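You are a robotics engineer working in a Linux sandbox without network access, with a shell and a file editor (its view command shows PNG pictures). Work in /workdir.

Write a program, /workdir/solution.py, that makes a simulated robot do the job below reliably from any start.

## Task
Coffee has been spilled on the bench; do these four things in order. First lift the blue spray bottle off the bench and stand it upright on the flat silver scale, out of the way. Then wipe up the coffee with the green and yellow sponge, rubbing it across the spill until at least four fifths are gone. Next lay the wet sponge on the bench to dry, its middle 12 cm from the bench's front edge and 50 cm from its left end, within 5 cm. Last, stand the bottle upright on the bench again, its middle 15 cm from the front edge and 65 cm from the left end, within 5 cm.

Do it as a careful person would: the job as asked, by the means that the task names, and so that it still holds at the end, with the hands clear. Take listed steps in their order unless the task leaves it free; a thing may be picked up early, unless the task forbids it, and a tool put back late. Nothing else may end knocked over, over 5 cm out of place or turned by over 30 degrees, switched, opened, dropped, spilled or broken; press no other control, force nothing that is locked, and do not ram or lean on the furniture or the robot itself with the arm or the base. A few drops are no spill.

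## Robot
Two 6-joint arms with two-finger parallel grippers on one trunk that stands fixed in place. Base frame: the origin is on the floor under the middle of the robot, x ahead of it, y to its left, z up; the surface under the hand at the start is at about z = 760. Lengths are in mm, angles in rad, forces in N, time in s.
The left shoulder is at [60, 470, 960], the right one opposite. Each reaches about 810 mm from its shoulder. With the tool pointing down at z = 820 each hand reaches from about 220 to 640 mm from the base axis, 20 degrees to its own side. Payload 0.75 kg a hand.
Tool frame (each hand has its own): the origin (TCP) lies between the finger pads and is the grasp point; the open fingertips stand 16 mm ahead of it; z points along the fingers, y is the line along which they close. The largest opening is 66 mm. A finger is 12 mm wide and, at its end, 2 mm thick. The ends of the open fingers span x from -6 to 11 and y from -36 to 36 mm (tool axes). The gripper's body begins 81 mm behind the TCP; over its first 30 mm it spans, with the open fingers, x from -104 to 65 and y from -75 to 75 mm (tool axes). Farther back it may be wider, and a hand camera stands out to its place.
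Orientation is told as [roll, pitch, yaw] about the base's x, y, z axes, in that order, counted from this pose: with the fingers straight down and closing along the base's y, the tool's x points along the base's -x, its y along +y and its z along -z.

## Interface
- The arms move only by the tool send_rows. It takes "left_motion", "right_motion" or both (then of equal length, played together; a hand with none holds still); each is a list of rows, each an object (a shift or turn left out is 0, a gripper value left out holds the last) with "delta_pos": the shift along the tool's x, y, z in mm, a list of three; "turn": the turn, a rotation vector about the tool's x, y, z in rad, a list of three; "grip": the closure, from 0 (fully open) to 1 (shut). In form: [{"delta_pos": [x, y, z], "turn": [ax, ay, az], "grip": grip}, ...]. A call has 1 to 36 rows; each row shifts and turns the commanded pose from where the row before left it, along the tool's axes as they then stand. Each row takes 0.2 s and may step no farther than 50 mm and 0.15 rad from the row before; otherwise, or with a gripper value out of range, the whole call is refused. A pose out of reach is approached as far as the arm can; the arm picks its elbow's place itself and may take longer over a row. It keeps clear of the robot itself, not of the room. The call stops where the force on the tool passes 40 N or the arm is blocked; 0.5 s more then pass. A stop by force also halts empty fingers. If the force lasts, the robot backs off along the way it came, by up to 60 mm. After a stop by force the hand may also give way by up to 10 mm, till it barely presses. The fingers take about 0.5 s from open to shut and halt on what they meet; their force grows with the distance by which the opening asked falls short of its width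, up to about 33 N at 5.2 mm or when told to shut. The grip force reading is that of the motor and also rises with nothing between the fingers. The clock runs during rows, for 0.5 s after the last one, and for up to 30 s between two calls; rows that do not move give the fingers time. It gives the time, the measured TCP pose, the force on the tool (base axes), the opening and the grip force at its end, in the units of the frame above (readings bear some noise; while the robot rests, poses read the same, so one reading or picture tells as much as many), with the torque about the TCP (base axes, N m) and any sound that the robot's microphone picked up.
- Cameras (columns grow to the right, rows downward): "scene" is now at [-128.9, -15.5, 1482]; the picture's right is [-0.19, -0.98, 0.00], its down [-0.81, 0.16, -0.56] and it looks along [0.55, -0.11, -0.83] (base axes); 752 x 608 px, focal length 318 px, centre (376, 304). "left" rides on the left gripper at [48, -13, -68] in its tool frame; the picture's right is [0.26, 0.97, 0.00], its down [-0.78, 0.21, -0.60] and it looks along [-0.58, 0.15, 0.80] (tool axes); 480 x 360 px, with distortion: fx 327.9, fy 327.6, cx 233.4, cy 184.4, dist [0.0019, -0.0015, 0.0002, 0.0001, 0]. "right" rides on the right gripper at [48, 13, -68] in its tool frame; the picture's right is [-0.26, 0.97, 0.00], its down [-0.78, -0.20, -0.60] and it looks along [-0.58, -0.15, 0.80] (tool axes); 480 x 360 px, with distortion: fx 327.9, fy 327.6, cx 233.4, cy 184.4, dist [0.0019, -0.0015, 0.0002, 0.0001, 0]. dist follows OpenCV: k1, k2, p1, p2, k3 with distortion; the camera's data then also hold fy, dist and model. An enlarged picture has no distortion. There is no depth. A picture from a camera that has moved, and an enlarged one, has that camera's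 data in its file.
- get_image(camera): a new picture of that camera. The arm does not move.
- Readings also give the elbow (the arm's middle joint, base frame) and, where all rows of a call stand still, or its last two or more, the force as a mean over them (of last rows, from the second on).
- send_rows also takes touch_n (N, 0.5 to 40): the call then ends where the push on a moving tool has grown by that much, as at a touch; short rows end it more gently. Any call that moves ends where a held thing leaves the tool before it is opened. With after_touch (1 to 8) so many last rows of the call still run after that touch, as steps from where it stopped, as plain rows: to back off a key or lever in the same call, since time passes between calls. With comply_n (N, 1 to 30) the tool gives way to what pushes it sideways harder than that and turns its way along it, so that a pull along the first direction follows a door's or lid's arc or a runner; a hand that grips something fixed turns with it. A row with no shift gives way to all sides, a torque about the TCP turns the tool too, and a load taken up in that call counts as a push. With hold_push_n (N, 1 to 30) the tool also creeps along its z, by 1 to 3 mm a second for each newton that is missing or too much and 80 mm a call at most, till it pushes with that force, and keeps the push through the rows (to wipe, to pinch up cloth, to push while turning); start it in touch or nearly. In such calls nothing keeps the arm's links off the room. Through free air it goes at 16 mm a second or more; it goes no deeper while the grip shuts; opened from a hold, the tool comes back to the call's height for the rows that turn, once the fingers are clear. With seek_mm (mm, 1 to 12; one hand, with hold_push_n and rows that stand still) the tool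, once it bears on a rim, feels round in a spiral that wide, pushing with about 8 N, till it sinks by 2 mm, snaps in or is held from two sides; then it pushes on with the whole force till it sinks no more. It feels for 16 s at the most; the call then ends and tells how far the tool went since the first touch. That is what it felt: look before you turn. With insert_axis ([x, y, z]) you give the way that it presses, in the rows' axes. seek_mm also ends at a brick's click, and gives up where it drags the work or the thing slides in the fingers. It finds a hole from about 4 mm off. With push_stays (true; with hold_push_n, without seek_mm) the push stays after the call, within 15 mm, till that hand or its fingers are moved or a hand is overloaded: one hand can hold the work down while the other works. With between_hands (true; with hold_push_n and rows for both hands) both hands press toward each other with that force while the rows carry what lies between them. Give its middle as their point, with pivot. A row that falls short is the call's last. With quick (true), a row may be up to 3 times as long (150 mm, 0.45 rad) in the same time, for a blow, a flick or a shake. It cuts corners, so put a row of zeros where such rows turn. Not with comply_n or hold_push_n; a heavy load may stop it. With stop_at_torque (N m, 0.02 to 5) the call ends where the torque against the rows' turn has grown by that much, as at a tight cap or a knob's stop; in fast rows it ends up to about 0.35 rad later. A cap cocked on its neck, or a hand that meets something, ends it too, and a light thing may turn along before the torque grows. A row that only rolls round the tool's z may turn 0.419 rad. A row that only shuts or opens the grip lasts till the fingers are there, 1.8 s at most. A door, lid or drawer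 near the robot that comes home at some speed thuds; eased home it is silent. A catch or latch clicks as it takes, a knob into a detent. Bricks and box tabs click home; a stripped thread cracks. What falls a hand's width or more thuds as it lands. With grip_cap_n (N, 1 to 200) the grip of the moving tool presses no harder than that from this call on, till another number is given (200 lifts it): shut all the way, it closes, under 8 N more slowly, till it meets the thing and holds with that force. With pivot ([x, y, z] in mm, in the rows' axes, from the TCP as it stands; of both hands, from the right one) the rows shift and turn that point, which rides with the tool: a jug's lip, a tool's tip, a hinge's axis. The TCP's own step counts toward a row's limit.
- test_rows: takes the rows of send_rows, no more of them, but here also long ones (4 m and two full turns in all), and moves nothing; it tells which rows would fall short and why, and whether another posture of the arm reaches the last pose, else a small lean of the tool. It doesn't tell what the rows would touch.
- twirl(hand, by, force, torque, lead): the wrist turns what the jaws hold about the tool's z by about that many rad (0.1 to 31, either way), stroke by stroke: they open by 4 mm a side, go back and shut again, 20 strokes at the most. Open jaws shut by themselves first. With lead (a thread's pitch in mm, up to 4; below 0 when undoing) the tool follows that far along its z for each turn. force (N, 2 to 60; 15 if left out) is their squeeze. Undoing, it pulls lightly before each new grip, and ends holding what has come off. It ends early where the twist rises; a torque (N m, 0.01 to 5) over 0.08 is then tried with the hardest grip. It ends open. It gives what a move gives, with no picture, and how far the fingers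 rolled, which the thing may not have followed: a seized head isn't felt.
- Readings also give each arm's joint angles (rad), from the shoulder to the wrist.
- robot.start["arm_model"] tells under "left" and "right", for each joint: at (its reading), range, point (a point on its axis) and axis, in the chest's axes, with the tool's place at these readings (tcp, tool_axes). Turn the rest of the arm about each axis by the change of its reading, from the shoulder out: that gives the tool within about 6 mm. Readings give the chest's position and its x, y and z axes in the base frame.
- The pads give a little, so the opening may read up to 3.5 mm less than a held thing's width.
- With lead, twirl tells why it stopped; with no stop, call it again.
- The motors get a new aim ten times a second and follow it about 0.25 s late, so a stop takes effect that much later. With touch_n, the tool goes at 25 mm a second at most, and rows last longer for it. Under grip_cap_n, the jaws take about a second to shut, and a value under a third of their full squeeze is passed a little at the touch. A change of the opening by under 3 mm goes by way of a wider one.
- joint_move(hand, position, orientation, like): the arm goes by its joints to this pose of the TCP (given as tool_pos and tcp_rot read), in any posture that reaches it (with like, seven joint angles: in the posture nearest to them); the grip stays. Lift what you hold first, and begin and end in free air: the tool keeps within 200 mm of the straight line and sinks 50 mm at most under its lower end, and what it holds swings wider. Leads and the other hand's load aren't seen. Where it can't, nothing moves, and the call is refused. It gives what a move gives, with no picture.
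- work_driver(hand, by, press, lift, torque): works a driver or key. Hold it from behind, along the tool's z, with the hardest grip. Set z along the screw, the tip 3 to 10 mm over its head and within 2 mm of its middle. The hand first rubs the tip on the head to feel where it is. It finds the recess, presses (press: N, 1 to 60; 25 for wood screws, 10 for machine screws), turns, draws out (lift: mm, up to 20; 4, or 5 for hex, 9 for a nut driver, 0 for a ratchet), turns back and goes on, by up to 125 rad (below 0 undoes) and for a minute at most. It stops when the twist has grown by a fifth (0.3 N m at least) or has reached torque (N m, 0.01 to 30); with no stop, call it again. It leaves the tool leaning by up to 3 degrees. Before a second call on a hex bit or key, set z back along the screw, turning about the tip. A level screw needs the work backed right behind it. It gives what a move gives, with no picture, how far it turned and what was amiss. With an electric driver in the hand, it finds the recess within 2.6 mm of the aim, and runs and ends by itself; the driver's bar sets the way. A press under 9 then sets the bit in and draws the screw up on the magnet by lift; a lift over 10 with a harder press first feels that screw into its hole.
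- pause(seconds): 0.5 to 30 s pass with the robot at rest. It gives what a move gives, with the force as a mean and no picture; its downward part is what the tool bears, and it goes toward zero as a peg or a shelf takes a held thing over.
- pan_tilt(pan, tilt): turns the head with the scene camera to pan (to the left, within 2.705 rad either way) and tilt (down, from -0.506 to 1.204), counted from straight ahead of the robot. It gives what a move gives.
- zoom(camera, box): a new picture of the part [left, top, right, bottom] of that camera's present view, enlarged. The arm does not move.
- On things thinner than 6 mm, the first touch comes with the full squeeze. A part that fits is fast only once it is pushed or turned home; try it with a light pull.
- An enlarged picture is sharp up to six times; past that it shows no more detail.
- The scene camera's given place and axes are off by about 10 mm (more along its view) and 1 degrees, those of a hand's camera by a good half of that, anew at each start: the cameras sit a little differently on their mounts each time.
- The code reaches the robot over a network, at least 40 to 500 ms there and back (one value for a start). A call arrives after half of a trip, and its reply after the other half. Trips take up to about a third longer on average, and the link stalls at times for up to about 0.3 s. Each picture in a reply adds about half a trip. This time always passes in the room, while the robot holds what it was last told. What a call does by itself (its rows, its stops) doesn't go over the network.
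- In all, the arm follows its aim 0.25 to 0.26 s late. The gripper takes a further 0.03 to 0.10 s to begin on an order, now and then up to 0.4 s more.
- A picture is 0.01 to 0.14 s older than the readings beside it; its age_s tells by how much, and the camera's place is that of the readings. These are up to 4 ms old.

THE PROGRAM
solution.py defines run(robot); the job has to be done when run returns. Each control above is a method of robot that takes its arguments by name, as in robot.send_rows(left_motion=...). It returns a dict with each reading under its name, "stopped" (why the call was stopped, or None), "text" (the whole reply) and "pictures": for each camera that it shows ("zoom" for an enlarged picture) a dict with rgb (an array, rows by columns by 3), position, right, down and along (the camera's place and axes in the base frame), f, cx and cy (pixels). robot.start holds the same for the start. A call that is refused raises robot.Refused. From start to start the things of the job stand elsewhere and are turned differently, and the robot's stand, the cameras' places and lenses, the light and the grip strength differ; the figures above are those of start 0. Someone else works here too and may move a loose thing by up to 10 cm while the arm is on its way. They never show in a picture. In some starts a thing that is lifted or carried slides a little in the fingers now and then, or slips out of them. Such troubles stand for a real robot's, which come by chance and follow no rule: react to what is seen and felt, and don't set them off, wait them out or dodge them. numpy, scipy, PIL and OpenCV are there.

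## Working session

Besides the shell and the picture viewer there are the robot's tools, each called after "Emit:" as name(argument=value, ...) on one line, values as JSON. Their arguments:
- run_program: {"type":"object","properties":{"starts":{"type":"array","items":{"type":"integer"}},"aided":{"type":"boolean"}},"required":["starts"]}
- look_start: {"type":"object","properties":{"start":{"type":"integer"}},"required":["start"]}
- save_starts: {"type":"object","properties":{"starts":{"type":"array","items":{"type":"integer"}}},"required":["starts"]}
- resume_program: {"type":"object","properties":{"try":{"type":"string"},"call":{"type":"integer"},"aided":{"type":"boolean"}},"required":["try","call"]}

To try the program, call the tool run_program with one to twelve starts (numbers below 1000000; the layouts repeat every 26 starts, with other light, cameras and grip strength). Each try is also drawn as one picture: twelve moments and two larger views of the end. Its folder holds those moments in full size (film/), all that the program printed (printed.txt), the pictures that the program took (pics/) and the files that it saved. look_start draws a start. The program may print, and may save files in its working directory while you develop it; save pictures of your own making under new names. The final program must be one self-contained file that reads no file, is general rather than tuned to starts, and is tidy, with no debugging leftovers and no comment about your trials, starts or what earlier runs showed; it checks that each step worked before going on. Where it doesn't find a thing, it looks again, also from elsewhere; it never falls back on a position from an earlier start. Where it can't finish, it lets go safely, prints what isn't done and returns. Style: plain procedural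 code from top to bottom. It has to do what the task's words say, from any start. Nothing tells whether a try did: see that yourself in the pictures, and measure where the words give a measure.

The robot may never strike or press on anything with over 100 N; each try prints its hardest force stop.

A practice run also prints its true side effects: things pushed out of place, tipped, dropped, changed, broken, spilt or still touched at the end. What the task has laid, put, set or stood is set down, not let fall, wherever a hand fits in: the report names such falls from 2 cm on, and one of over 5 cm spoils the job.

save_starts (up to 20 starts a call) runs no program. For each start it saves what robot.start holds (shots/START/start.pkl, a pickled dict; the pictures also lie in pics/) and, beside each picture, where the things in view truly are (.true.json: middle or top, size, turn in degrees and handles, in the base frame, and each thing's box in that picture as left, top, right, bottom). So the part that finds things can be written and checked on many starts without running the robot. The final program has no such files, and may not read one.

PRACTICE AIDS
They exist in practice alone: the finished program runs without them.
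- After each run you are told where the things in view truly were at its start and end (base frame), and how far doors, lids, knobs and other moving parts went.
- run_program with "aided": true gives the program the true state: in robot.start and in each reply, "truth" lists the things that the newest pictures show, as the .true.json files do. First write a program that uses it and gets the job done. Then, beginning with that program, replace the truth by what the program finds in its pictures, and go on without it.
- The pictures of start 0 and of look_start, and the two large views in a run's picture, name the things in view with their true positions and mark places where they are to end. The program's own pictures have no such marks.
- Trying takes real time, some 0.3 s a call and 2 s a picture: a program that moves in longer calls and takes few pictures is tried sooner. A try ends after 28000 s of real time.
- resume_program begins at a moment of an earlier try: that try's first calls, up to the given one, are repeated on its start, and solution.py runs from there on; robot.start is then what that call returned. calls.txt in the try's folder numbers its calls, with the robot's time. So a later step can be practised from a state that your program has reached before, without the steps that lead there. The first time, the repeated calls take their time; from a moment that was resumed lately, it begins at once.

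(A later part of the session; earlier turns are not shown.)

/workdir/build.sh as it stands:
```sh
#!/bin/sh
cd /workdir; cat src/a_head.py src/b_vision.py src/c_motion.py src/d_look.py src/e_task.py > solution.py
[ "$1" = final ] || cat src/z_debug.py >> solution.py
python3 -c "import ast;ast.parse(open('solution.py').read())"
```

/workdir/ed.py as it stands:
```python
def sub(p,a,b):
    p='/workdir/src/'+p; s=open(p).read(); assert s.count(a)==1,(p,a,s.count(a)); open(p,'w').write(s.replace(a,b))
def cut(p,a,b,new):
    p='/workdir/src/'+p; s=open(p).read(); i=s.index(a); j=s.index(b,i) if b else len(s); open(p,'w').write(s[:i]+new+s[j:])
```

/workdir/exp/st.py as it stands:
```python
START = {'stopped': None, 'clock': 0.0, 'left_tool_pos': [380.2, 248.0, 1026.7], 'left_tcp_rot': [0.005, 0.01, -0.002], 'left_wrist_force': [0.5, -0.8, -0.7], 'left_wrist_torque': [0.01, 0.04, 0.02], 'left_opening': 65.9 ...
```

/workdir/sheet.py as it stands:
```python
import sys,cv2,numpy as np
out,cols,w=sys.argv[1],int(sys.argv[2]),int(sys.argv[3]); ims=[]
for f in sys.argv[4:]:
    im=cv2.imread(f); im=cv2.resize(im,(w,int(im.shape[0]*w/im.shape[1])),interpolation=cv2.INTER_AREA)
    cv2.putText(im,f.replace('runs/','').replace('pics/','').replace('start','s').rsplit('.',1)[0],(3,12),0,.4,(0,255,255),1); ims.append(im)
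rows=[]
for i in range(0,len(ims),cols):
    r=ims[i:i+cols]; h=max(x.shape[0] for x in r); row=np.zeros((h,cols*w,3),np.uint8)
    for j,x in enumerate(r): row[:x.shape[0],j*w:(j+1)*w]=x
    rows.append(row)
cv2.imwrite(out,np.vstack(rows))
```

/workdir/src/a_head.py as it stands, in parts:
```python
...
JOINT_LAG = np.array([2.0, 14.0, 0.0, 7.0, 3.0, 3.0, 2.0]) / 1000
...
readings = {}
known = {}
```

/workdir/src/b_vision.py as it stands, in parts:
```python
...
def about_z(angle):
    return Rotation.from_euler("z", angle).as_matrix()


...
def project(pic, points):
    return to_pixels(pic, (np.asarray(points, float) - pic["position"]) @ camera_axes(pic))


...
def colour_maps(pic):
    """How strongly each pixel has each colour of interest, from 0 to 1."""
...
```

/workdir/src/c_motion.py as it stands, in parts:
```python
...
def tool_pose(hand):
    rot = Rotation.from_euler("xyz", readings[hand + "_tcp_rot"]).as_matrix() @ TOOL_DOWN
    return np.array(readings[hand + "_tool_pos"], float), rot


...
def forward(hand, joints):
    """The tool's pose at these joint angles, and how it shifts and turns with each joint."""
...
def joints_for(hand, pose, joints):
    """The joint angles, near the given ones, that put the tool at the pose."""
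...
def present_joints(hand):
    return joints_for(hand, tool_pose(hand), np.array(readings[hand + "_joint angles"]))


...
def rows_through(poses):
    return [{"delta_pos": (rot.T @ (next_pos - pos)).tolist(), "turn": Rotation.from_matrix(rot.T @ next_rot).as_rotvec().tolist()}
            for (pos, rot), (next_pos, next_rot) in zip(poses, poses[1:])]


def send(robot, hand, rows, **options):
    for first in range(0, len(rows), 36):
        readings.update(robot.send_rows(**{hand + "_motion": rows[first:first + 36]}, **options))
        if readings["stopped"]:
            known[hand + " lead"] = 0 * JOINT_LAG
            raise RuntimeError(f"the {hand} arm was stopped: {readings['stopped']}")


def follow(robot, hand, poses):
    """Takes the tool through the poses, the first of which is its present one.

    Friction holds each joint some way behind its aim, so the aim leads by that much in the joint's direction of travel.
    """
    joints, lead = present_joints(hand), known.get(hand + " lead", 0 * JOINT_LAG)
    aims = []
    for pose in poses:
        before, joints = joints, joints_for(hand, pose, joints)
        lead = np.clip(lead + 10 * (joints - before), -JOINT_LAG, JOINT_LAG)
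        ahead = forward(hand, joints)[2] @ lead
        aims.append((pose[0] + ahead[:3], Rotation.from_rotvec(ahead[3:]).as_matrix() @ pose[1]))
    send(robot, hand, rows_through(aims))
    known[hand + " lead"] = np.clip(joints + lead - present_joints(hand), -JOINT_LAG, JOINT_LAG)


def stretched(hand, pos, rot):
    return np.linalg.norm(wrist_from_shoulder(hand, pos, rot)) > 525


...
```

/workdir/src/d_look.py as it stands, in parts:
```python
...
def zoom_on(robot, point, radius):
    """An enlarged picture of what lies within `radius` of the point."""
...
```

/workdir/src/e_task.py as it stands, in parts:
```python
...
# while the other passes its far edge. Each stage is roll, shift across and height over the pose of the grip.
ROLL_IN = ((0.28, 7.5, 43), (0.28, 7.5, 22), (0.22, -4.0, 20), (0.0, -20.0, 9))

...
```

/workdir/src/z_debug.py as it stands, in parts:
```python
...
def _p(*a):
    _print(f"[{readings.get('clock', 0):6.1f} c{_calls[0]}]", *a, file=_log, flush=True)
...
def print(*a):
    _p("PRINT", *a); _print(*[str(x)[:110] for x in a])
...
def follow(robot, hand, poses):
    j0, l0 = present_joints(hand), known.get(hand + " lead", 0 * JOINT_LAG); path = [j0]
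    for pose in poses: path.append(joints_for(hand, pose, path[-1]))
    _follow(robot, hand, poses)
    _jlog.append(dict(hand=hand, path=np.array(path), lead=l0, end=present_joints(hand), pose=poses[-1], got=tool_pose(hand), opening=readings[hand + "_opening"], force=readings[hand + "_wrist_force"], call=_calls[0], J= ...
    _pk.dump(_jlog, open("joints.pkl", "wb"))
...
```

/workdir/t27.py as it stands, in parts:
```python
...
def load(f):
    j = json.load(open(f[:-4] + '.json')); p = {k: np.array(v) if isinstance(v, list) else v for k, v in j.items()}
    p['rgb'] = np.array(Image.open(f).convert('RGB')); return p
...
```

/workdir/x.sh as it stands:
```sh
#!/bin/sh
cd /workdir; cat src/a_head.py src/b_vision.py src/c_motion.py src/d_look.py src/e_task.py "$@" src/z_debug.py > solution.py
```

```bash
cd /workdir && cat > exp/e12.py <<'EOF'
def tr(robot, tag, pos):
    zoom_on(robot, pos, 80); robot.get_image(camera="left")
    t = _truth.get("bench sponge"); tcp, tool = tool_pose("left")
    _p(tag, "tips", [(tcp + tool @ (2, s * 33, 16) - pos) @ R for s in (1, -1)], (t["centre"] - pos) @ R, t["top_z"])
def run(robot):
    global R
    readings.update(START); known["arms"] = START["arm_model"]
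    readings.update(robot.pause(seconds=0.5)); known["scene"] = robot.get_image(camera="scene")["pictures"]["scene"]
    hand = "left"
    log = _pk.load(open("/workdir/runs/026_start1/joints.pkl", "rb")) if False else None
    known["left lead"] = np.array(LEAD)
    pos = np.array([395, 123.2, 762.5]); R = about_z(np.radians(105.7))
    joints, lead, aims = present_joints(hand), known["left lead"], []
    for q in PATH:
        pose = forward(hand, np.array(q))[:2]
        before, joints = joints, joints_for(hand, pose, joints)
        lead = np.clip(lead + 10 * (joints - before), -JOINT_LAG, JOINT_LAG)
        ahead = forward(hand, joints)[2] @ lead
        aims.append((pose[0] + ahead[:3], Rotation.from_rotvec(ahead[3:]).as_matrix() @ pose[1]))
    rows = rows_through(aims)
    tr(robot, "0", pos)
    for k in range(0, 24, 3):
        send(robot, hand, rows[k:k + 3]); tr(robot, str(k + 3), pos)
        p, r = forward(hand, np.array(PATH[k + 3]))[:2]
        _p("     wanted", [(p + r @ (2, s * 33, 16) - pos) @ R for s in (1, -1)], "joint err", 1000 * (present_joints(hand) - PATH[k + 3]))
EOF
python3 - <<'EOF'
import pickle
log = pickle.load(open('/workdir/runs/026_start1/joints.pkl', 'rb'))
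e = [x for x in log if x['call'] == 147][0]
open('/workdir/exp/e12d.py', 'w').write(f"PATH = {e['path'].tolist()}\nLEAD = {e['lead'].tolist()}\n")
import numpy as np; np.set_printoptions(precision=3, suppress=True); print(e['path'][::4], e['lead'])
EOF
./x.sh exp/st.py exp/e12d.py exp/e12.py
```

```text
[[ 0.547  0.554  0.     1.829  1.002  0.709 -1.445]
 [ 0.558  0.537  0.     1.856  1.021  0.673 -1.468]
 [ 0.571  0.526  0.     1.878  1.034  0.643 -1.485]
 [ 0.585  0.515  0.     1.899  1.049  0.614 -1.502]
 [ 0.615  0.497  0.     1.942  1.087  0.535 -1.556]
 [ 0.652  0.479  0.     1.99   1.151  0.441 -1.638]
 [ 0.692  0.467  0.     2.035  1.253  0.347 -1.753]] [ 0.002  0.006  0.     0.007  0.003 -0.003 -0.002]
```

Emit:
resume_program(try="026_start1", call=146, aided=true)

```text
start 1: the program ran to its end; ended at 356 s after 28 calls; force stops 0; side effects: none; picture: runs/027_start1/film.png
truly, at the start (base frame, mm): glass cleaner bottle middle [422.0, -81.0, 872.0], turned -65.0 degrees; flat digital scale pan top [378.0, -300.0, 778.0], turned -90.0 degrees; bench sponge middle [394.0, 132.0, 776.0]; bench front top [410.0, -450.0, 760.0], turned -90.0 degrees; glass cleaner bottle trigger middle [409.0, -54.0, 940.0], turned to -0.0 degrees (shut 0.0, open 20.0); flat digital scale middle [360.0, -300.0, 769.0], turned -90.0 degrees; flat digital scale tare button middle [274.0, -355.0, 779.0], slid to -0.0 (shut 0.0, open 2.0); pen middle [525.0, 0.0, 765.0], turned -94.0 degrees; ink pad middle [528.0, 210.0, 767.0], turned -90.0 degrees; count key middle [625.0, 81.0, 804.0], slid to -0.0 (shut 0.0, open 4.0); undersize washer middle [519.0, -222.0, 765.0], turned -90.0 degrees; black hex nut middle [520.0, -183.0, 767.0], turned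 -70.0 degrees; measure key middle [625.0, 27.0, 804.0], slid to -0.0 (shut 0.0, open 4.0); blue goods tray middle [540.0, -180.0, 771.0], turned -90.0 degrees; add to lot key middle [625.0, -27.0, 804.0], slid to -0.0 (shut 0.0, open 4.0); ink pad lid middle [602.0, 210.0, 765.0], turned to 182.0 degrees (shut 0.0, open 182.0)
truly, at the end (base frame, mm): glass cleaner bottle middle [422.0, -81.0, 872.0], turned -65.0 degrees; flat digital scale pan top [378.0, -300.0, 778.0], turned -90.0 degrees; bench sponge middle [361.0, 116.0, 793.0]; bench front top [410.0, -450.0, 760.0], turned -90.0 degrees; ink pad middle [528.0, 210.0, 767.0], turned -90.0 degrees; pen middle [525.0, 0.0, 765.0], turned -94.0 degrees; ink pad lid middle [602.0, 210.0, 765.0], turned to 182.0 degrees (shut 0.0, open 182.0); glass cleaner bottle trigger middle [409.0, -54.0, 940.0], turned to -0.0 degrees (shut 0.0, open 20.0); count key middle [625.0, 81.0, 804.0], slid to -0.0 (shut 0.0, open 4.0); blue dust cloth middle [350.0, 389.0, 764.0], its own corners [[234.0, 493.0, 764.0], [245.0, 276.0, 763.0], [463.0, 287.0, 767.0], [453.0, 502.0, 765.0]], 100% lying open; measure key middle [625.0, 27.0, 804.0], slid to -0.0 (shut 0.0, open 4.0); add to lot key middle [625.0, -27.0, 804.0], slid to -0.0 (shut 0.0, open 4.0); flat digital scale tare button middle [274.0, -355.0, 779.0], slid to -0.0 (shut 0.0, open 2.0); old yellow lot card middle [528.0, 420.0, 760.0], its own corners [[493.0, 485.0, 760.0], [487.0, 358.0, 760.0], [563.0, 354.0, 760.0], [569.0, 481.0, 760.0]], 100% lying open; clear lot key middle [625.0, -81.0, 804.0], slid to -0.0 (shut 0.0, open 4.0); rig console cord middle [695.0, 221.0, 780.0]
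truly, parts that move: glass cleaner bottle trigger turns from 0 (shut) to 20 (open) degrees: -0 at the start, -0 to -0 on the way, -0 at the end; flat digital scale tare button slides from 0 (shut) to 2 (open) mm: -0 at the start, -0 to -0 on the way, -0 at the end; count key slides from 0 (shut) to 4 (open) mm: -0 at the start, -0 to -0 on the way, -0 at the end; measure key slides from 0 (shut) to 4 (open) mm: -0 at the start, -0 to -0 on the way, -0 at the end; add to lot key slides from 0 (shut) to 4 (open) mm: -0 at the start, -0 to -0 on the way, -0 at the end; ink pad lid turns from 0 (shut) to 182 (open) degrees: 182 at the start, 182 to 182 on the way, 182 at the end; main switch turns from -22 (shut) to 22 (open) degrees: 22 at the start, 22 to 22 on the way, 22 at the end; back light switch turns from -22 (shut) to 22 (open) degrees: 22 at the start, 22 to 22 on the way, 22 at the end
```

```bash
cd /workdir && sed 's/ \+/ /g; s/array//g; s/^\[[^]]*\]//' runs/027_start1/log.txt | cut -c1-200; python3 sheet.py /tmp/s.png 5 264 $(ls runs/027_start1/pics/*_zoom.png | tail -9 | head -5) $(ls runs/027_start1/pics/*_left.png | tail -9 | head -5)  $(ls runs/027_start1/pics/*_zoom.png | tail -4)
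```

```text
 0 tips [([ -0.5, -38.5, 23. ]), ([-0. , 25.2, 40.3])] [ 3.5 2.1 13.5] 792.0
 3 tips [([ 2.9, -36. , 16.9]), ([ 2.7, 27.8, 33.6])] [ 3.5 2.1 13.5] 792.0
 wanted [([ -0. , -37.6, 24.7]), ([-0. , 26.5, 40.7])] joint err [ -2.7 14.2 0. 5.1 8.5 -1.6 -10.5]
 6 tips [([ 3.4, -32.7, 14.5]), ([ 2.6, 31.2, 30.8])] [ 3.1 4.3 15.5] 797.0
 wanted [([ -0.1, -34.8, 24.6]), ([-0. , 29.5, 39.6])] joint err [-3. 19.8 0. 4.4 13.4 -0.6 -4.9]
 9 tips [([ 3.4, -30.1, 13.9]), ([ 2.6, 34.1, 29.2])] [ 2.4 5.6 18.5] 802.0
 wanted [([ -0.1, -32. , 24.5]), ([-0. , 32.4, 38.6])] joint err [ -2.9 20.5 0. 6.2 19.4 -3.6 -10.6]
 12 tips [([ 2.9, -27.8, 14.2]), ([ 2.2, 36.6, 28.3])] [ 2.9 7.5 20.5] 807.0
 wanted [([ -0.1, -29.3, 24.4]), ([-0. , 35.4, 37.5])] joint err [ -2.9 20.8 0. 5.4 22.9 -4.8 -16.3]
 15 tips [([ 2.2, -23.5, 13.4]), ([ 1.4, 41.5, 24.8])] [ 2.1 11.9 24.5] 816.0
 wanted [([ -0.1, -25.9, 23.6]), ([-0. , 39.3, 34.1])] joint err [ 2. 20.3 0. 4.8 20.7 -8.8 -9.4]
 18 tips [([ 1.5, -20. , 13.4]), ([ 0.7, 45.6, 21.2])] [ 1.8 18.2 28.5] 824.0
 wanted [([ -0.1, -22.1, 22.6]), ([-0. , 43.5, 29.4])] joint err [ 2.5 19.7 0. 1.2 17.9 -5.8 -4.3]
 21 tips [([ 3.2, -17.6, 11.4]), ([ 2.9, 48.3, 15.4])] [ 1.3 27.7 31.5] 828.0
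 wanted [([ -0.1, -18.3, 21.5]), ([-0. , 47.6, 24.7])] joint err [ -2.6 21.6 0. 0.6 12. -2.6 -10.5]
 24 tips [([ 3.5, -12.7, 9.6]), ([ 3.1, 53.3, 9.7])] [ 2.3 34.7 30.5] 825.0
 wanted [([ -0.1, -14.3, 20.5]), ([-0. , 51.7, 20.1])] joint err [ 0.1 22.4 0. 4.3 28.9 -6.7 -25.9]
```

View /tmp/s.png

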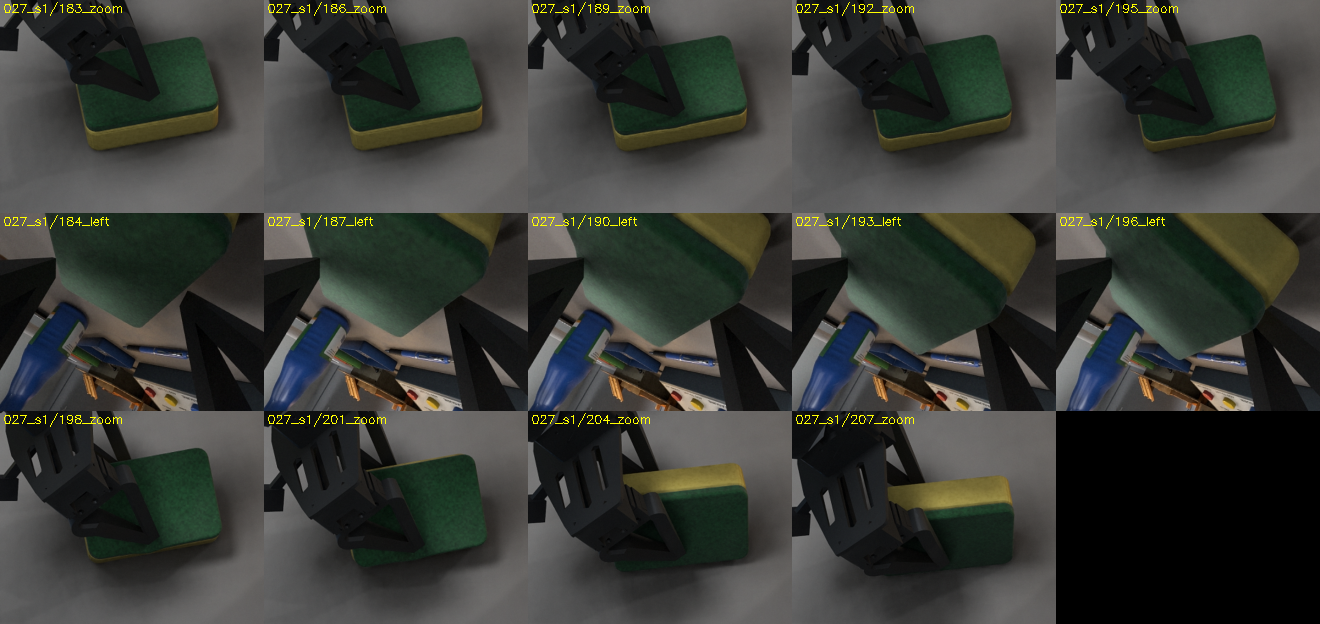

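```bash
cd /workdir && cat > t29.py <<'EOF'
import pickle, sys, numpy as np
np.set_printoptions(precision=1, suppress=True, linewidth=200)
def replay(log, j, used):
    """per call: commanded change, actual change, planned path"""
    out = []
    for b in log:
        lead = b['lead'][j]
        for d in np.diff(b['path'][:, j]): lead = np.clip(lead + 10 * d, -used, used)
        out.append((b['path'][-1, j] + lead - b['path'][0, j] - b['lead'][j], b['end'][j] - b['path'][0, j], b['path'][:, j] - b['path'][0, j], b['lead'][j], lead))
    return out
def errors(calls, L, rule):
    state, errs = 0.0, []
    for dcmd, dact, path, lead0, lead1 in calls:
        plan = state
        for d in np.diff(path): plan = np.clip(plan + 10 * d, -L, L)
        mono = abs(path[-1]) > 0.9 * abs(np.diff(path)).sum()
        if mono and abs(dact) > 0.003 and dact * path[-1] > 0 and abs(path[-1]) < 0.2:
            errs.append(np.sign(dact) * (dact - (dcmd + state - np.sign(dact) * L)))
        new = np.clip(state + dcmd - dact, -L, L)
        if rule and abs(plan) > 0.99 * L:
            s = np.sign(plan); turn = (s * path).min() * s
            if s * (dact - turn) > rule: new = s * L
        state = new
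    return np.array(errs) * 1000
USED = np.array([2.0, 14.0, 0.0, 7.0, 3.0, 3.0, 2.0]) / 1000
if __name__ == '__main__':
  for run in sys.argv[1:]:
    full = pickle.load(open(f'runs/{run}/joints.pkl', 'rb'))
    for hand in ('left', 'right'):
        log = [x for x in full if x['hand'] == hand]
        if len(log) < 15: continue
        for j in (0, 1, 3):
            calls = replay(log, j, log[0].get('lag', USED)[j]); txt = ''
            for L in {0: (2, 3), 1: (14, 16, 18, 20), 3: (6, 7, 8.5)}[j]:
                e0, e1 = (errors(calls, L / 1000, rule) for rule in (0, 0.003))
                txt += f" L{L}: {np.sqrt(np.mean(e0**2)):.1f}/{np.sqrt(np.mean(e1**2)):.1f} ({e1.mean():+.1f})"
            print(run[4:], hand[0], 'j', j, 'n', len(e0), txt)
EOF
python3 t29.py 026_start1 026_start12
```

```text
start1 l j 0 n 59  L2: 3.3/3.6 (+0.7) L3: 3.4/3.7 (+1.3)
start1 l j 1 n 75  L14: 8.9/7.5 (-4.0) L16: 7.0/5.5 (-2.3) L18: 5.9/4.3 (-0.7) L20: 6.0/4.3 (+0.9)
start1 l j 3 n 50  L6: 5.8/5.1 (-0.4) L7: 5.6/5.0 (+0.3) L8.5: 5.7/5.3 (+1.5)
start12 l j 0 n 72  L2: 3.2/2.9 (-0.0) L3: 3.0/2.8 (+0.9)
start12 l j 1 n 94  L14: 8.5/6.9 (-4.1) L16: 6.9/4.4 (-2.1) L18: 6.3/2.9 (+0.0) L20: 6.6/3.8 (+2.3)
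start12 l j 3 n 82  L6: 4.8/4.8 (+1.7) L7: 4.9/5.4 (+2.6) L8.5: 5.5/6.7 (+4.2)
```

```bash
cd /workdir && python3 - <<'EOF'
from ed import *
cut('c_motion.py', '    joints, lead = present_joints(hand), known.get', 'def stretched', '''    path, lead, aims = [present_joints(hand)], known.get(hand + " lead", 0 * JOINT_LAG), []
    for pose in poses:
        path.append(joints_for(hand, pose, path[-1]))
        lead = np.clip(lead + 10 * (path[-1] - path[-2]), -JOINT_LAG, JOINT_LAG)
        ahead = forward(hand, path[-1])[2] @ lead
        aims.append((pose[0] + ahead[:3], Rotation.from_rotvec(ahead[3:]).as_matrix() @ pose[1]))
    send(robot, hand, rows_through(aims))
    reached = present_joints(hand)
    dragged = (abs(lead) == JOINT_LAG) & ((np.sign(lead) * (reached - path)).max(axis=0) > 0.003)
    known[hand + " lead"] = np.where(dragged, lead, np.clip(path[-1] + lead - reached, -JOINT_LAG, JOINT_LAG))


''')
sub('a_head.py', '[2.0, 14.0, 0.0, 7.0, 3.0, 3.0, 2.0]', '[2.0, 18.0, 0.0, 7.0, 3.0, 3.0, 2.0]')
sub('e_task.py', 'ROLL_IN = ((0.28, 7.5, 43), (0.28, 7.5, 22), (0.22, -4.0, 20), (0.0, -20.0, 9))', 'ROLL_IN = ((0.3, 7.5, 43), (0.3, 7.5, 22), (0.29, -5.0, 22), (0.0, -21.0, 9))')
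sub('z_debug.py', 'dict(hand=hand, path', 'dict(lag=JOINT_LAG, hand=hand, path')
EOF
./build.sh final; cat > t30.py <<'EOF'
exec(open('t27.py').read().split("if __name__")[0])
import re
for run in ('026_start1', '026_start12'):
    d = [pickle.load(open(f, 'rb')) for f in sorted(glob.glob(f'runs/{run}/fit_*.pkl'))]
    d = [x for x in d if 'pivot' in x['pic'] and x['thing'] == 'sponge'][-1]; readings.update(d['readings']); tcp, tool = tool_pose('left')
    px = project(d['pic'], tcp + np.linspace((2, -32, 16), (2, 32, 16), 65) @ tool.T).astype(np.float32)
    calls = [l.split() for l in open(f'runs/{run}/calls.txt')]
    files = sorted(glob.glob(f'runs/{run}/pics/*_left.png'))[1:]
    out = []
    for f in files:
        pic = load(f); m = colour_maps(pic)
        v = cv2.remap(np.maximum(m['green'], m['yellow']), px[None, :, 0], px[None, :, 1], cv2.INTER_LINEAR)[0]
        idx = np.flatnonzero(v > 0.5)
        out.append(f"{f[-12:-9]}:z{pic['position'][2]:.0f}:{(v > 0.5).mean() * 100:.0f}")
    print(run, ' '.join(out))
EOF
python3 t30.py
```

```text
026_start1 017:z893:43 020:z863:51 030:z818:100 037:z819:95 041:z849:78 051:z896:43 054:z861:52 059:z819:14 072:z894:28 086:z894:43 088:z863:51 093:z818:83 106:z896:29 119:z893:43 121:z862:52 126:z818:100 132:z823:100 136:z855:69 143:z909:42 145:z870:68 150:z826:100 157:z830:100 160:z861:98 164:z866:68 172:z892:42 174:z861:57 179:z817:77 202:z896:29 214:z894:40 216:z860:68 220:z820:100 228:z820:100 231:z851:75 238:z907:43 240:z869:69 248:z834:94 255:z821:100 258:z854:85 266:z910:42 268:z869:71 273:z829:100 281:z828:100 284:z861:72
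026_start12 017:z916:42 031:z918:46 034:z868:77 041:z837:100 049:z834:100 053:z868:74 062:z920:46 064:z868:62 072:z840:100 079:z830:98 083:z862:82 091:z922:45 094:z868:55 099:z838:100 106:z828:100 109:z861:82 117:z918:46 120:z867:62 128:z841:100 134:z830:100 138:z862:83 146:z921:46 148:z867:65 154:z838:100 161:z832:100 164:z867:80 169:z869:71 176:z917:46 178:z873:69 183:z833:100 189:z826:100 192:z857:95 197:z865:78 204:z920:46 206:z868:62 214:z842:100 220:z833:100 224:z867:77 228:z871:65 235:z919:45 237:z866:65 245:z843:100 251:z828:100 254:z861:83 262:z921:45 264:z865:68 273:z838:100 279:z830:100 282:z862:94 286:z867:75 291:z866:75 298:z920:46 300:z866:65 307:z842:100 314:z830:100 317:z862:83 324:z919:45 326:z867:63 333:z844:100 340:z833:100 343:z866:80 347:z871:69
```

```bash
cd /workdir && P=runs/026_start12/pics; python3 sheet.py /tmp/s.png 4 330 $P/083_left.png $P/164_left.png $P/169_left.png $P/192_left.png $P/224_left.png $P/282_left.png $P/286_left.png $P/343_left.png runs/026_start1/pics/160_left.png runs/026_start1/pics/164_left.png runs/026_start1/pics/258_left.png $P/317_left.png
```

```text
(no output)
```

View /tmp/s.png

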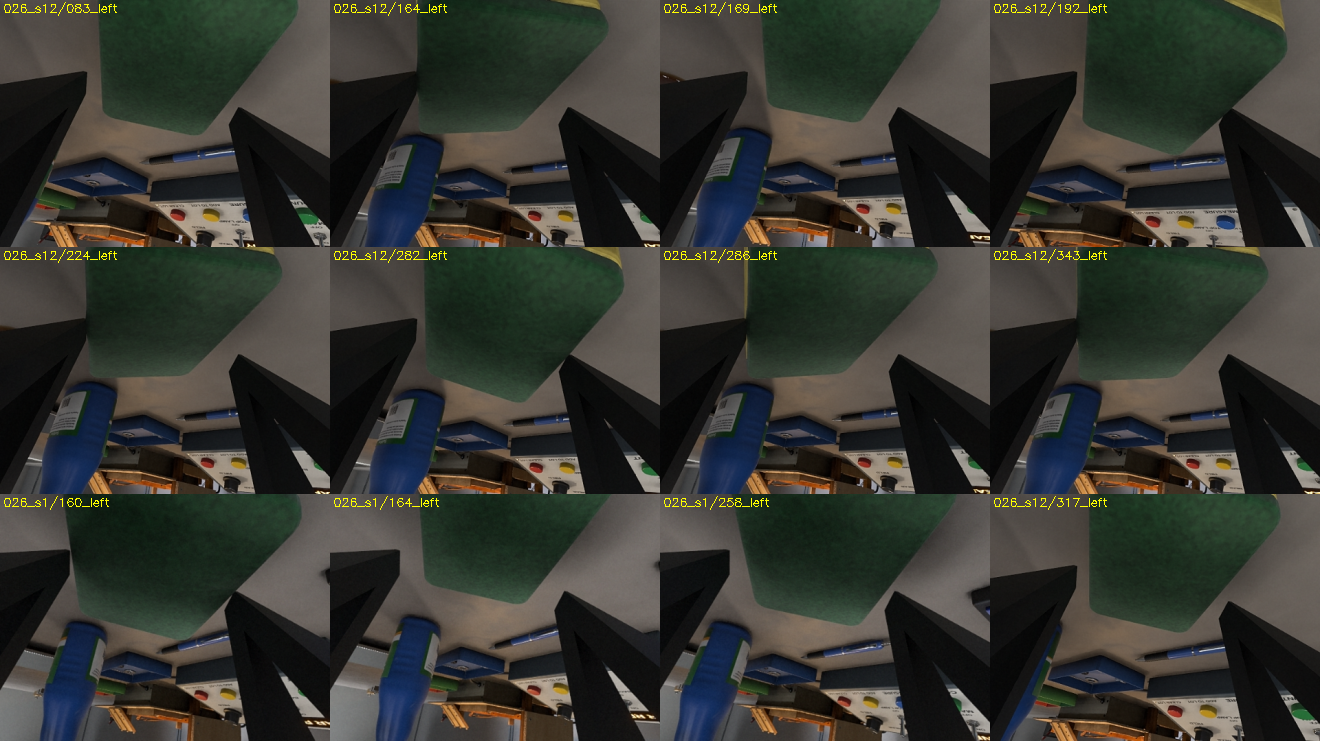

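```bash
cd /workdir && wc -l src/* && cat src/a_head.py src/c_motion.py
```

```text
   53 src/a_head.py
  354 src/b_vision.py
  188 src/c_motion.py
  170 src/d_look.py
  338 src/e_task.py
   78 src/z_debug.py
 1181 total
"""Stand a spray bottle on the scale, wipe up a coffee spill, then put sponge and bottle in their places.

Lengths are in mm, angles in rad, all in the base frame unless a name says otherwise.
A pose is a position and a rotation matrix.
"""
import itertools

import cv2
import numpy as np
from scipy.ndimage import map_coordinates
from scipy.optimize import minimize
from scipy.spatial.transform import Rotation

# The task: places as (from the bench's front edge, from its left end).
SPONGE_PLACE = (120.0, 500.0)
BOTTLE_PLACE = (150.0, 650.0)

# The things.
BENCH_Z = 760.0
SCALE_TOP_Z = BENCH_Z + 18.0
SCALE_HALF = np.array([110.0, 85.0])
SCALE_MARKS = np.array([[-85.0, 0.0], [-85.0, -55.0]])
PAN_BEHIND_MIDDLE = 18.0
SPONGE_HALF = np.array([47.0, 32.3])
SPONGE_HEIGHT = 32.0

# Where the TCP holds the bottle and where the fingertips hold the sponge, in the things' own frames.
BOTTLE_GRIP = np.array([2.0, 0.0, 211.0])
SPONGE_GRIP = np.array([0.0, 0.0, 11.0])
CARRY_HEIGHT = 42.0
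SPONGE_LIFT = 24.0

# The robot.
UP = np.array([0.0, 0.0, 1.0])
TOOL_DOWN = np.diag([-1.0, 1.0, -1.0])
SHOULDER = {"left": np.array([60.0, 470.0, 960.0]), "right": np.array([60.0, -470.0, 960.0])}
PARK = {"left": np.array([310.0, 450.0, 1070.0]), "right": np.array([310.0, -500.0, 1070.0])}
TRAVEL_Z = 1050.0
UPPER_ARM, FOREARM, WRIST_TO_TCP = 306.0, 300.0, 200.0
JOINT_LAG = np.array([2.0, 18.0, 0.0, 7.0, 3.0, 3.0, 2.0]) / 1000
FINGERTIPS = np.array([2.0, 0.0, 16.0])
# Outline of one open finger in the tool frame, as the hand camera sees it.
FINGER_OUTLINE = np.array([[14.2, 45.3, -14], [7.2, 34.6, 16], [7.0, 33.3, 16], [-2.8, 33.3, 16], [-12.0, 35.4, -14]])

# Corners of one open finger and of the whole gripper in the tool frame, with a margin.
FINGER_HULL = np.array([[x, y, 16] for x in (-3.5, 8) for y in (33, 35.5)] + [[x, y, -45] for x in (-23, 23) for y in (36, 58)])
GRIPPER_HULL = np.array([[x, side * y, z] for side in (1, -1) for x, y, z in (
    (20, 25, 25), (-20, 25, 25), (80, 40, -55), (70, 85, -110), (-110, 85, -90), (55, 55, -250), (-55, 55, -250))], float)

readings = {}
known = {}


# ---------------------------------------------------------------- moving

def tool_pose(hand):
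    rot = Rotation.from_euler("xyz", readings[hand + "_tcp_rot"]).as_matrix() @ TOOL_DOWN
    return np.array(readings[hand + "_tool_pos"], float), rot


def attitude(heading, lean):
    """Tool rotation with the fingers leaning from straight down toward `heading` and closing across it."""
    return Rotation.from_euler("yz", [-lean, heading]).as_matrix() @ TOOL_DOWN


def outward(hand, pos):
    return heading_of(pos - SHOULDER[hand])


def wrist_from_shoulder(hand, pos, rot):
    return pos - WRIST_TO_TCP * rot[:, 2] - SHOULDER[hand]


def strain(hand, pos, rot):
    """How awkward the pose is for the arm; infinite out of reach.

    It grows as elbow or wrist straighten and as forearm or tool roll toward the ends of their ranges.
    """
    wrist = wrist_from_shoulder(hand, pos, rot)
    distance = np.linalg.norm(wrist)
    if not 170 < distance < UPPER_ARM + FOREARM - 8:
        return np.inf
    slope = np.arcsin(wrist[2] / distance) - np.arccos((distance**2 + FOREARM**2 - UPPER_ARM**2) / (2 * distance * FOREARM))
    turn = attitude(heading_of(wrist), slope + np.pi / 2).T @ rot
    bend = np.arccos(np.clip(turn[2, 2], -1, 1))
    roll = max(abs(heading_of(turn[:, 2])), np.pi - abs(heading_of(turn[2])))
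    excess = np.maximum([(distance - 480) / 80, (distance - 530) / 30, (0.4 - bend) / 0.25, (roll - 2.0) / 0.4], 0)
    return excess @ excess if bend < 2.1 else np.inf


def between(start, end, share):
    turn = Rotation.from_matrix(start[1].T @ end[1]).as_rotvec()
    return start[0] + share * (end[0] - start[0]), start[1] @ Rotation.from_rotvec(share * turn).as_matrix()


def forward(hand, joints):
    """The tool's pose at these joint angles, and how it shifts and turns with each joint."""
    model = known["arms"][hand]
    shift, rot = np.array(readings["chest position"]), np.transpose(readings["chest axes"])
    points, axes = [], []
    for point, axis, turn in zip(np.array(model["point"]), np.array(model["axis"]), joints - model["at"]):
        points.append(shift + rot @ point)
        axes.append(rot @ axis)
        rot = rot @ Rotation.from_rotvec(axis * turn).as_matrix()
        shift = points[-1] - rot @ point
    pos = shift + rot @ model["tcp"]
    return pos, rot @ np.transpose(model["tool_axes"]), np.c_[np.cross(axes, pos - points), axes].T


def joints_for(hand, pose, joints):
    """The joint angles, near the given ones, that put the tool at the pose."""
    weight = np.repeat([1 / WRIST_TO_TCP, 1.0], 3)
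    for _ in range(3):
        pos, rot, slopes = forward(hand, joints)
        error = np.r_[pose[0] - pos, Rotation.from_matrix(pose[1] @ rot.T).as_rotvec()] * weight
        slopes = slopes * weight[:, None]
        joints = joints + slopes.T @ np.linalg.solve(slopes @ slopes.T + 1e-3 * np.eye(6), error)
    return joints


def present_joints(hand):
    return joints_for(hand, tool_pose(hand), np.array(readings[hand + "_joint angles"]))


def line(start, end, step):
    """Poses from one to another, easing in and out, no farther apart than `step`."""
    angle = Rotation.from_matrix(start[1].T @ end[1]).magnitude()
    count = max(2, int(np.ceil(1.5 * max(np.linalg.norm(end[0] - start[0]) / step, angle / min(0.1, step / 150)))))
    share = np.linspace(0, 1, count + 1)
    return [between(start, end, value) for value in share**2 * (3 - 2 * share)]


def rows_through(poses):
    return [{"delta_pos": (rot.T @ (next_pos - pos)).tolist(), "turn": Rotation.from_matrix(rot.T @ next_rot).as_rotvec().tolist()}
            for (pos, rot), (next_pos, next_rot) in zip(poses, poses[1:])]


def send(robot, hand, rows, **options):
    for first in range(0, len(rows), 36):
        readings.update(robot.send_rows(**{hand + "_motion": rows[first:first + 36]}, **options))
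        if readings["stopped"]:
            known[hand + " lead"] = 0 * JOINT_LAG
            raise RuntimeError(f"the {hand} arm was stopped: {readings['stopped']}")


def follow(robot, hand, poses):
    """Takes the tool through the poses, the first of which is its present one.

    Friction holds each joint some way behind its aim, so the aim leads by that much in the joint's direction of travel.
    """
    path, lead, aims = [present_joints(hand)], known.get(hand + " lead", 0 * JOINT_LAG), []
    for pose in poses:
        path.append(joints_for(hand, pose, path[-1]))
        lead = np.clip(lead + 10 * (path[-1] - path[-2]), -JOINT_LAG, JOINT_LAG)
        ahead = forward(hand, path[-1])[2] @ lead
        aims.append((pose[0] + ahead[:3], Rotation.from_rotvec(ahead[3:]).as_matrix() @ pose[1]))
    send(robot, hand, rows_through(aims))
    reached = present_joints(hand)
    dragged = (abs(lead) == JOINT_LAG) & ((np.sign(lead) * (reached - path)).max(axis=0) > 0.003)
    known[hand + " lead"] = np.where(dragged, lead, np.clip(path[-1] + lead - reached, -JOINT_LAG, JOINT_LAG))


def stretched(hand, pos, rot):
    return np.linalg.norm(wrist_from_shoulder(hand, pos, rot)) > 525


def move(robot, hand, pos, rot, step=30.0, within=np.inf):
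    """Goes straight to the pose, and again till it is `within` that distance.

    On a stretched arm the joints' friction reads as a large force, so there it goes slowly, and after
    a stop by force it eases off upward and tries again, more slowly still.
    """
    stops = runs = 0
    while runs < 4:
        slow = stretched(hand, pos, rot) or stretched(hand, *tool_pose(hand))
        try:
            follow(robot, hand, line(tool_pose(hand), (pos, rot), min(step, 16.0 / (1 + 1.5 * stops)) if slow else step))
        except RuntimeError:
            stops += 1
            if stops == 3 or not slow or "force" not in readings["stopped"]:
                raise
            here, turned = tool_pose(hand)
            send(robot, hand, rows_through(line((here, turned), (here + 8 * UP, turned), 3.0)))
            continue
        runs += 1
        if np.linalg.norm(tool_pose(hand)[0] - pos) < within:
            break
    here, turned = tool_pose(hand)
    if np.linalg.norm(here - pos) > within + 8 or Rotation.from_matrix(turned.T @ rot).magnitude() > 0.12:
        raise RuntimeError(f"the {hand} arm fell short of its aim")


def set_grip(robot, hand, closure, **options):
    send(robot, hand, [{"grip": closure}, {}], **options)
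    return readings[hand + "_opening"]


def overhead(hand, pos, rot):
    """The place over pos at travelling height, drawn in toward the shoulder as far as the arm needs."""
    high = np.r_[pos[:2], max(pos[2], TRAVEL_Z)]
    inward = about_z(outward(hand, pos)) @ (-10, 0, 0)
    return min((high + count * inward for count in range(16)), key=lambda place: max(strain(hand, place, rot), 0.6))


def park(robot, hand):
    """Takes the empty hand up over everything and out to its own side."""
    pos, rot = tool_pose(hand)
    if np.linalg.norm(pos - PARK[hand]) > 30:
        if pos[2] < TRAVEL_Z - 15:
            move(robot, hand, overhead(hand, pos, rot), rot)
        move(robot, hand, PARK[hand], attitude(outward(hand, PARK[hand]), 0.0))


def travel(robot, hand, pos, rot):
    """Brings the parked hand to a pose from above."""
    if pos[2] < TRAVEL_Z - 40:
        move(robot, hand, overhead(hand, pos, rot), rot)
    move(robot, hand, pos, rot)


def lower_till_borne(robot, hand, depth):
    """Lowers the hand by short steps till it lags behind them because what it holds bears on something."""
    (x, y, _), rot = tool_pose(hand)
    lags = 0
    for _ in range(int(depth / 5)):
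        height = tool_pose(hand)[0][2]
        move(robot, hand, np.array([x, y, height - 5]), rot)
        lags = lags + 1 if height - tool_pose(hand)[0][2] < 2.2 else 0
        if lags == 5 or lags >= 2 and readings[hand + "_wrist_force"][2] > 7:
            return
    raise RuntimeError("nothing was felt under the hand")


def release(robot, hand):
    """Opens the fingers and draws them back along their length and upward."""
    set_grip(robot, hand, 0.0)
    pos, rot = tool_pose(hand)
    if pos[2] < TRAVEL_Z - 30:
        move(robot, hand, pos - rot @ (0, 0, 80 + 30 * rot[2, 2]) + 12 * UP, rot, 20.0)
```

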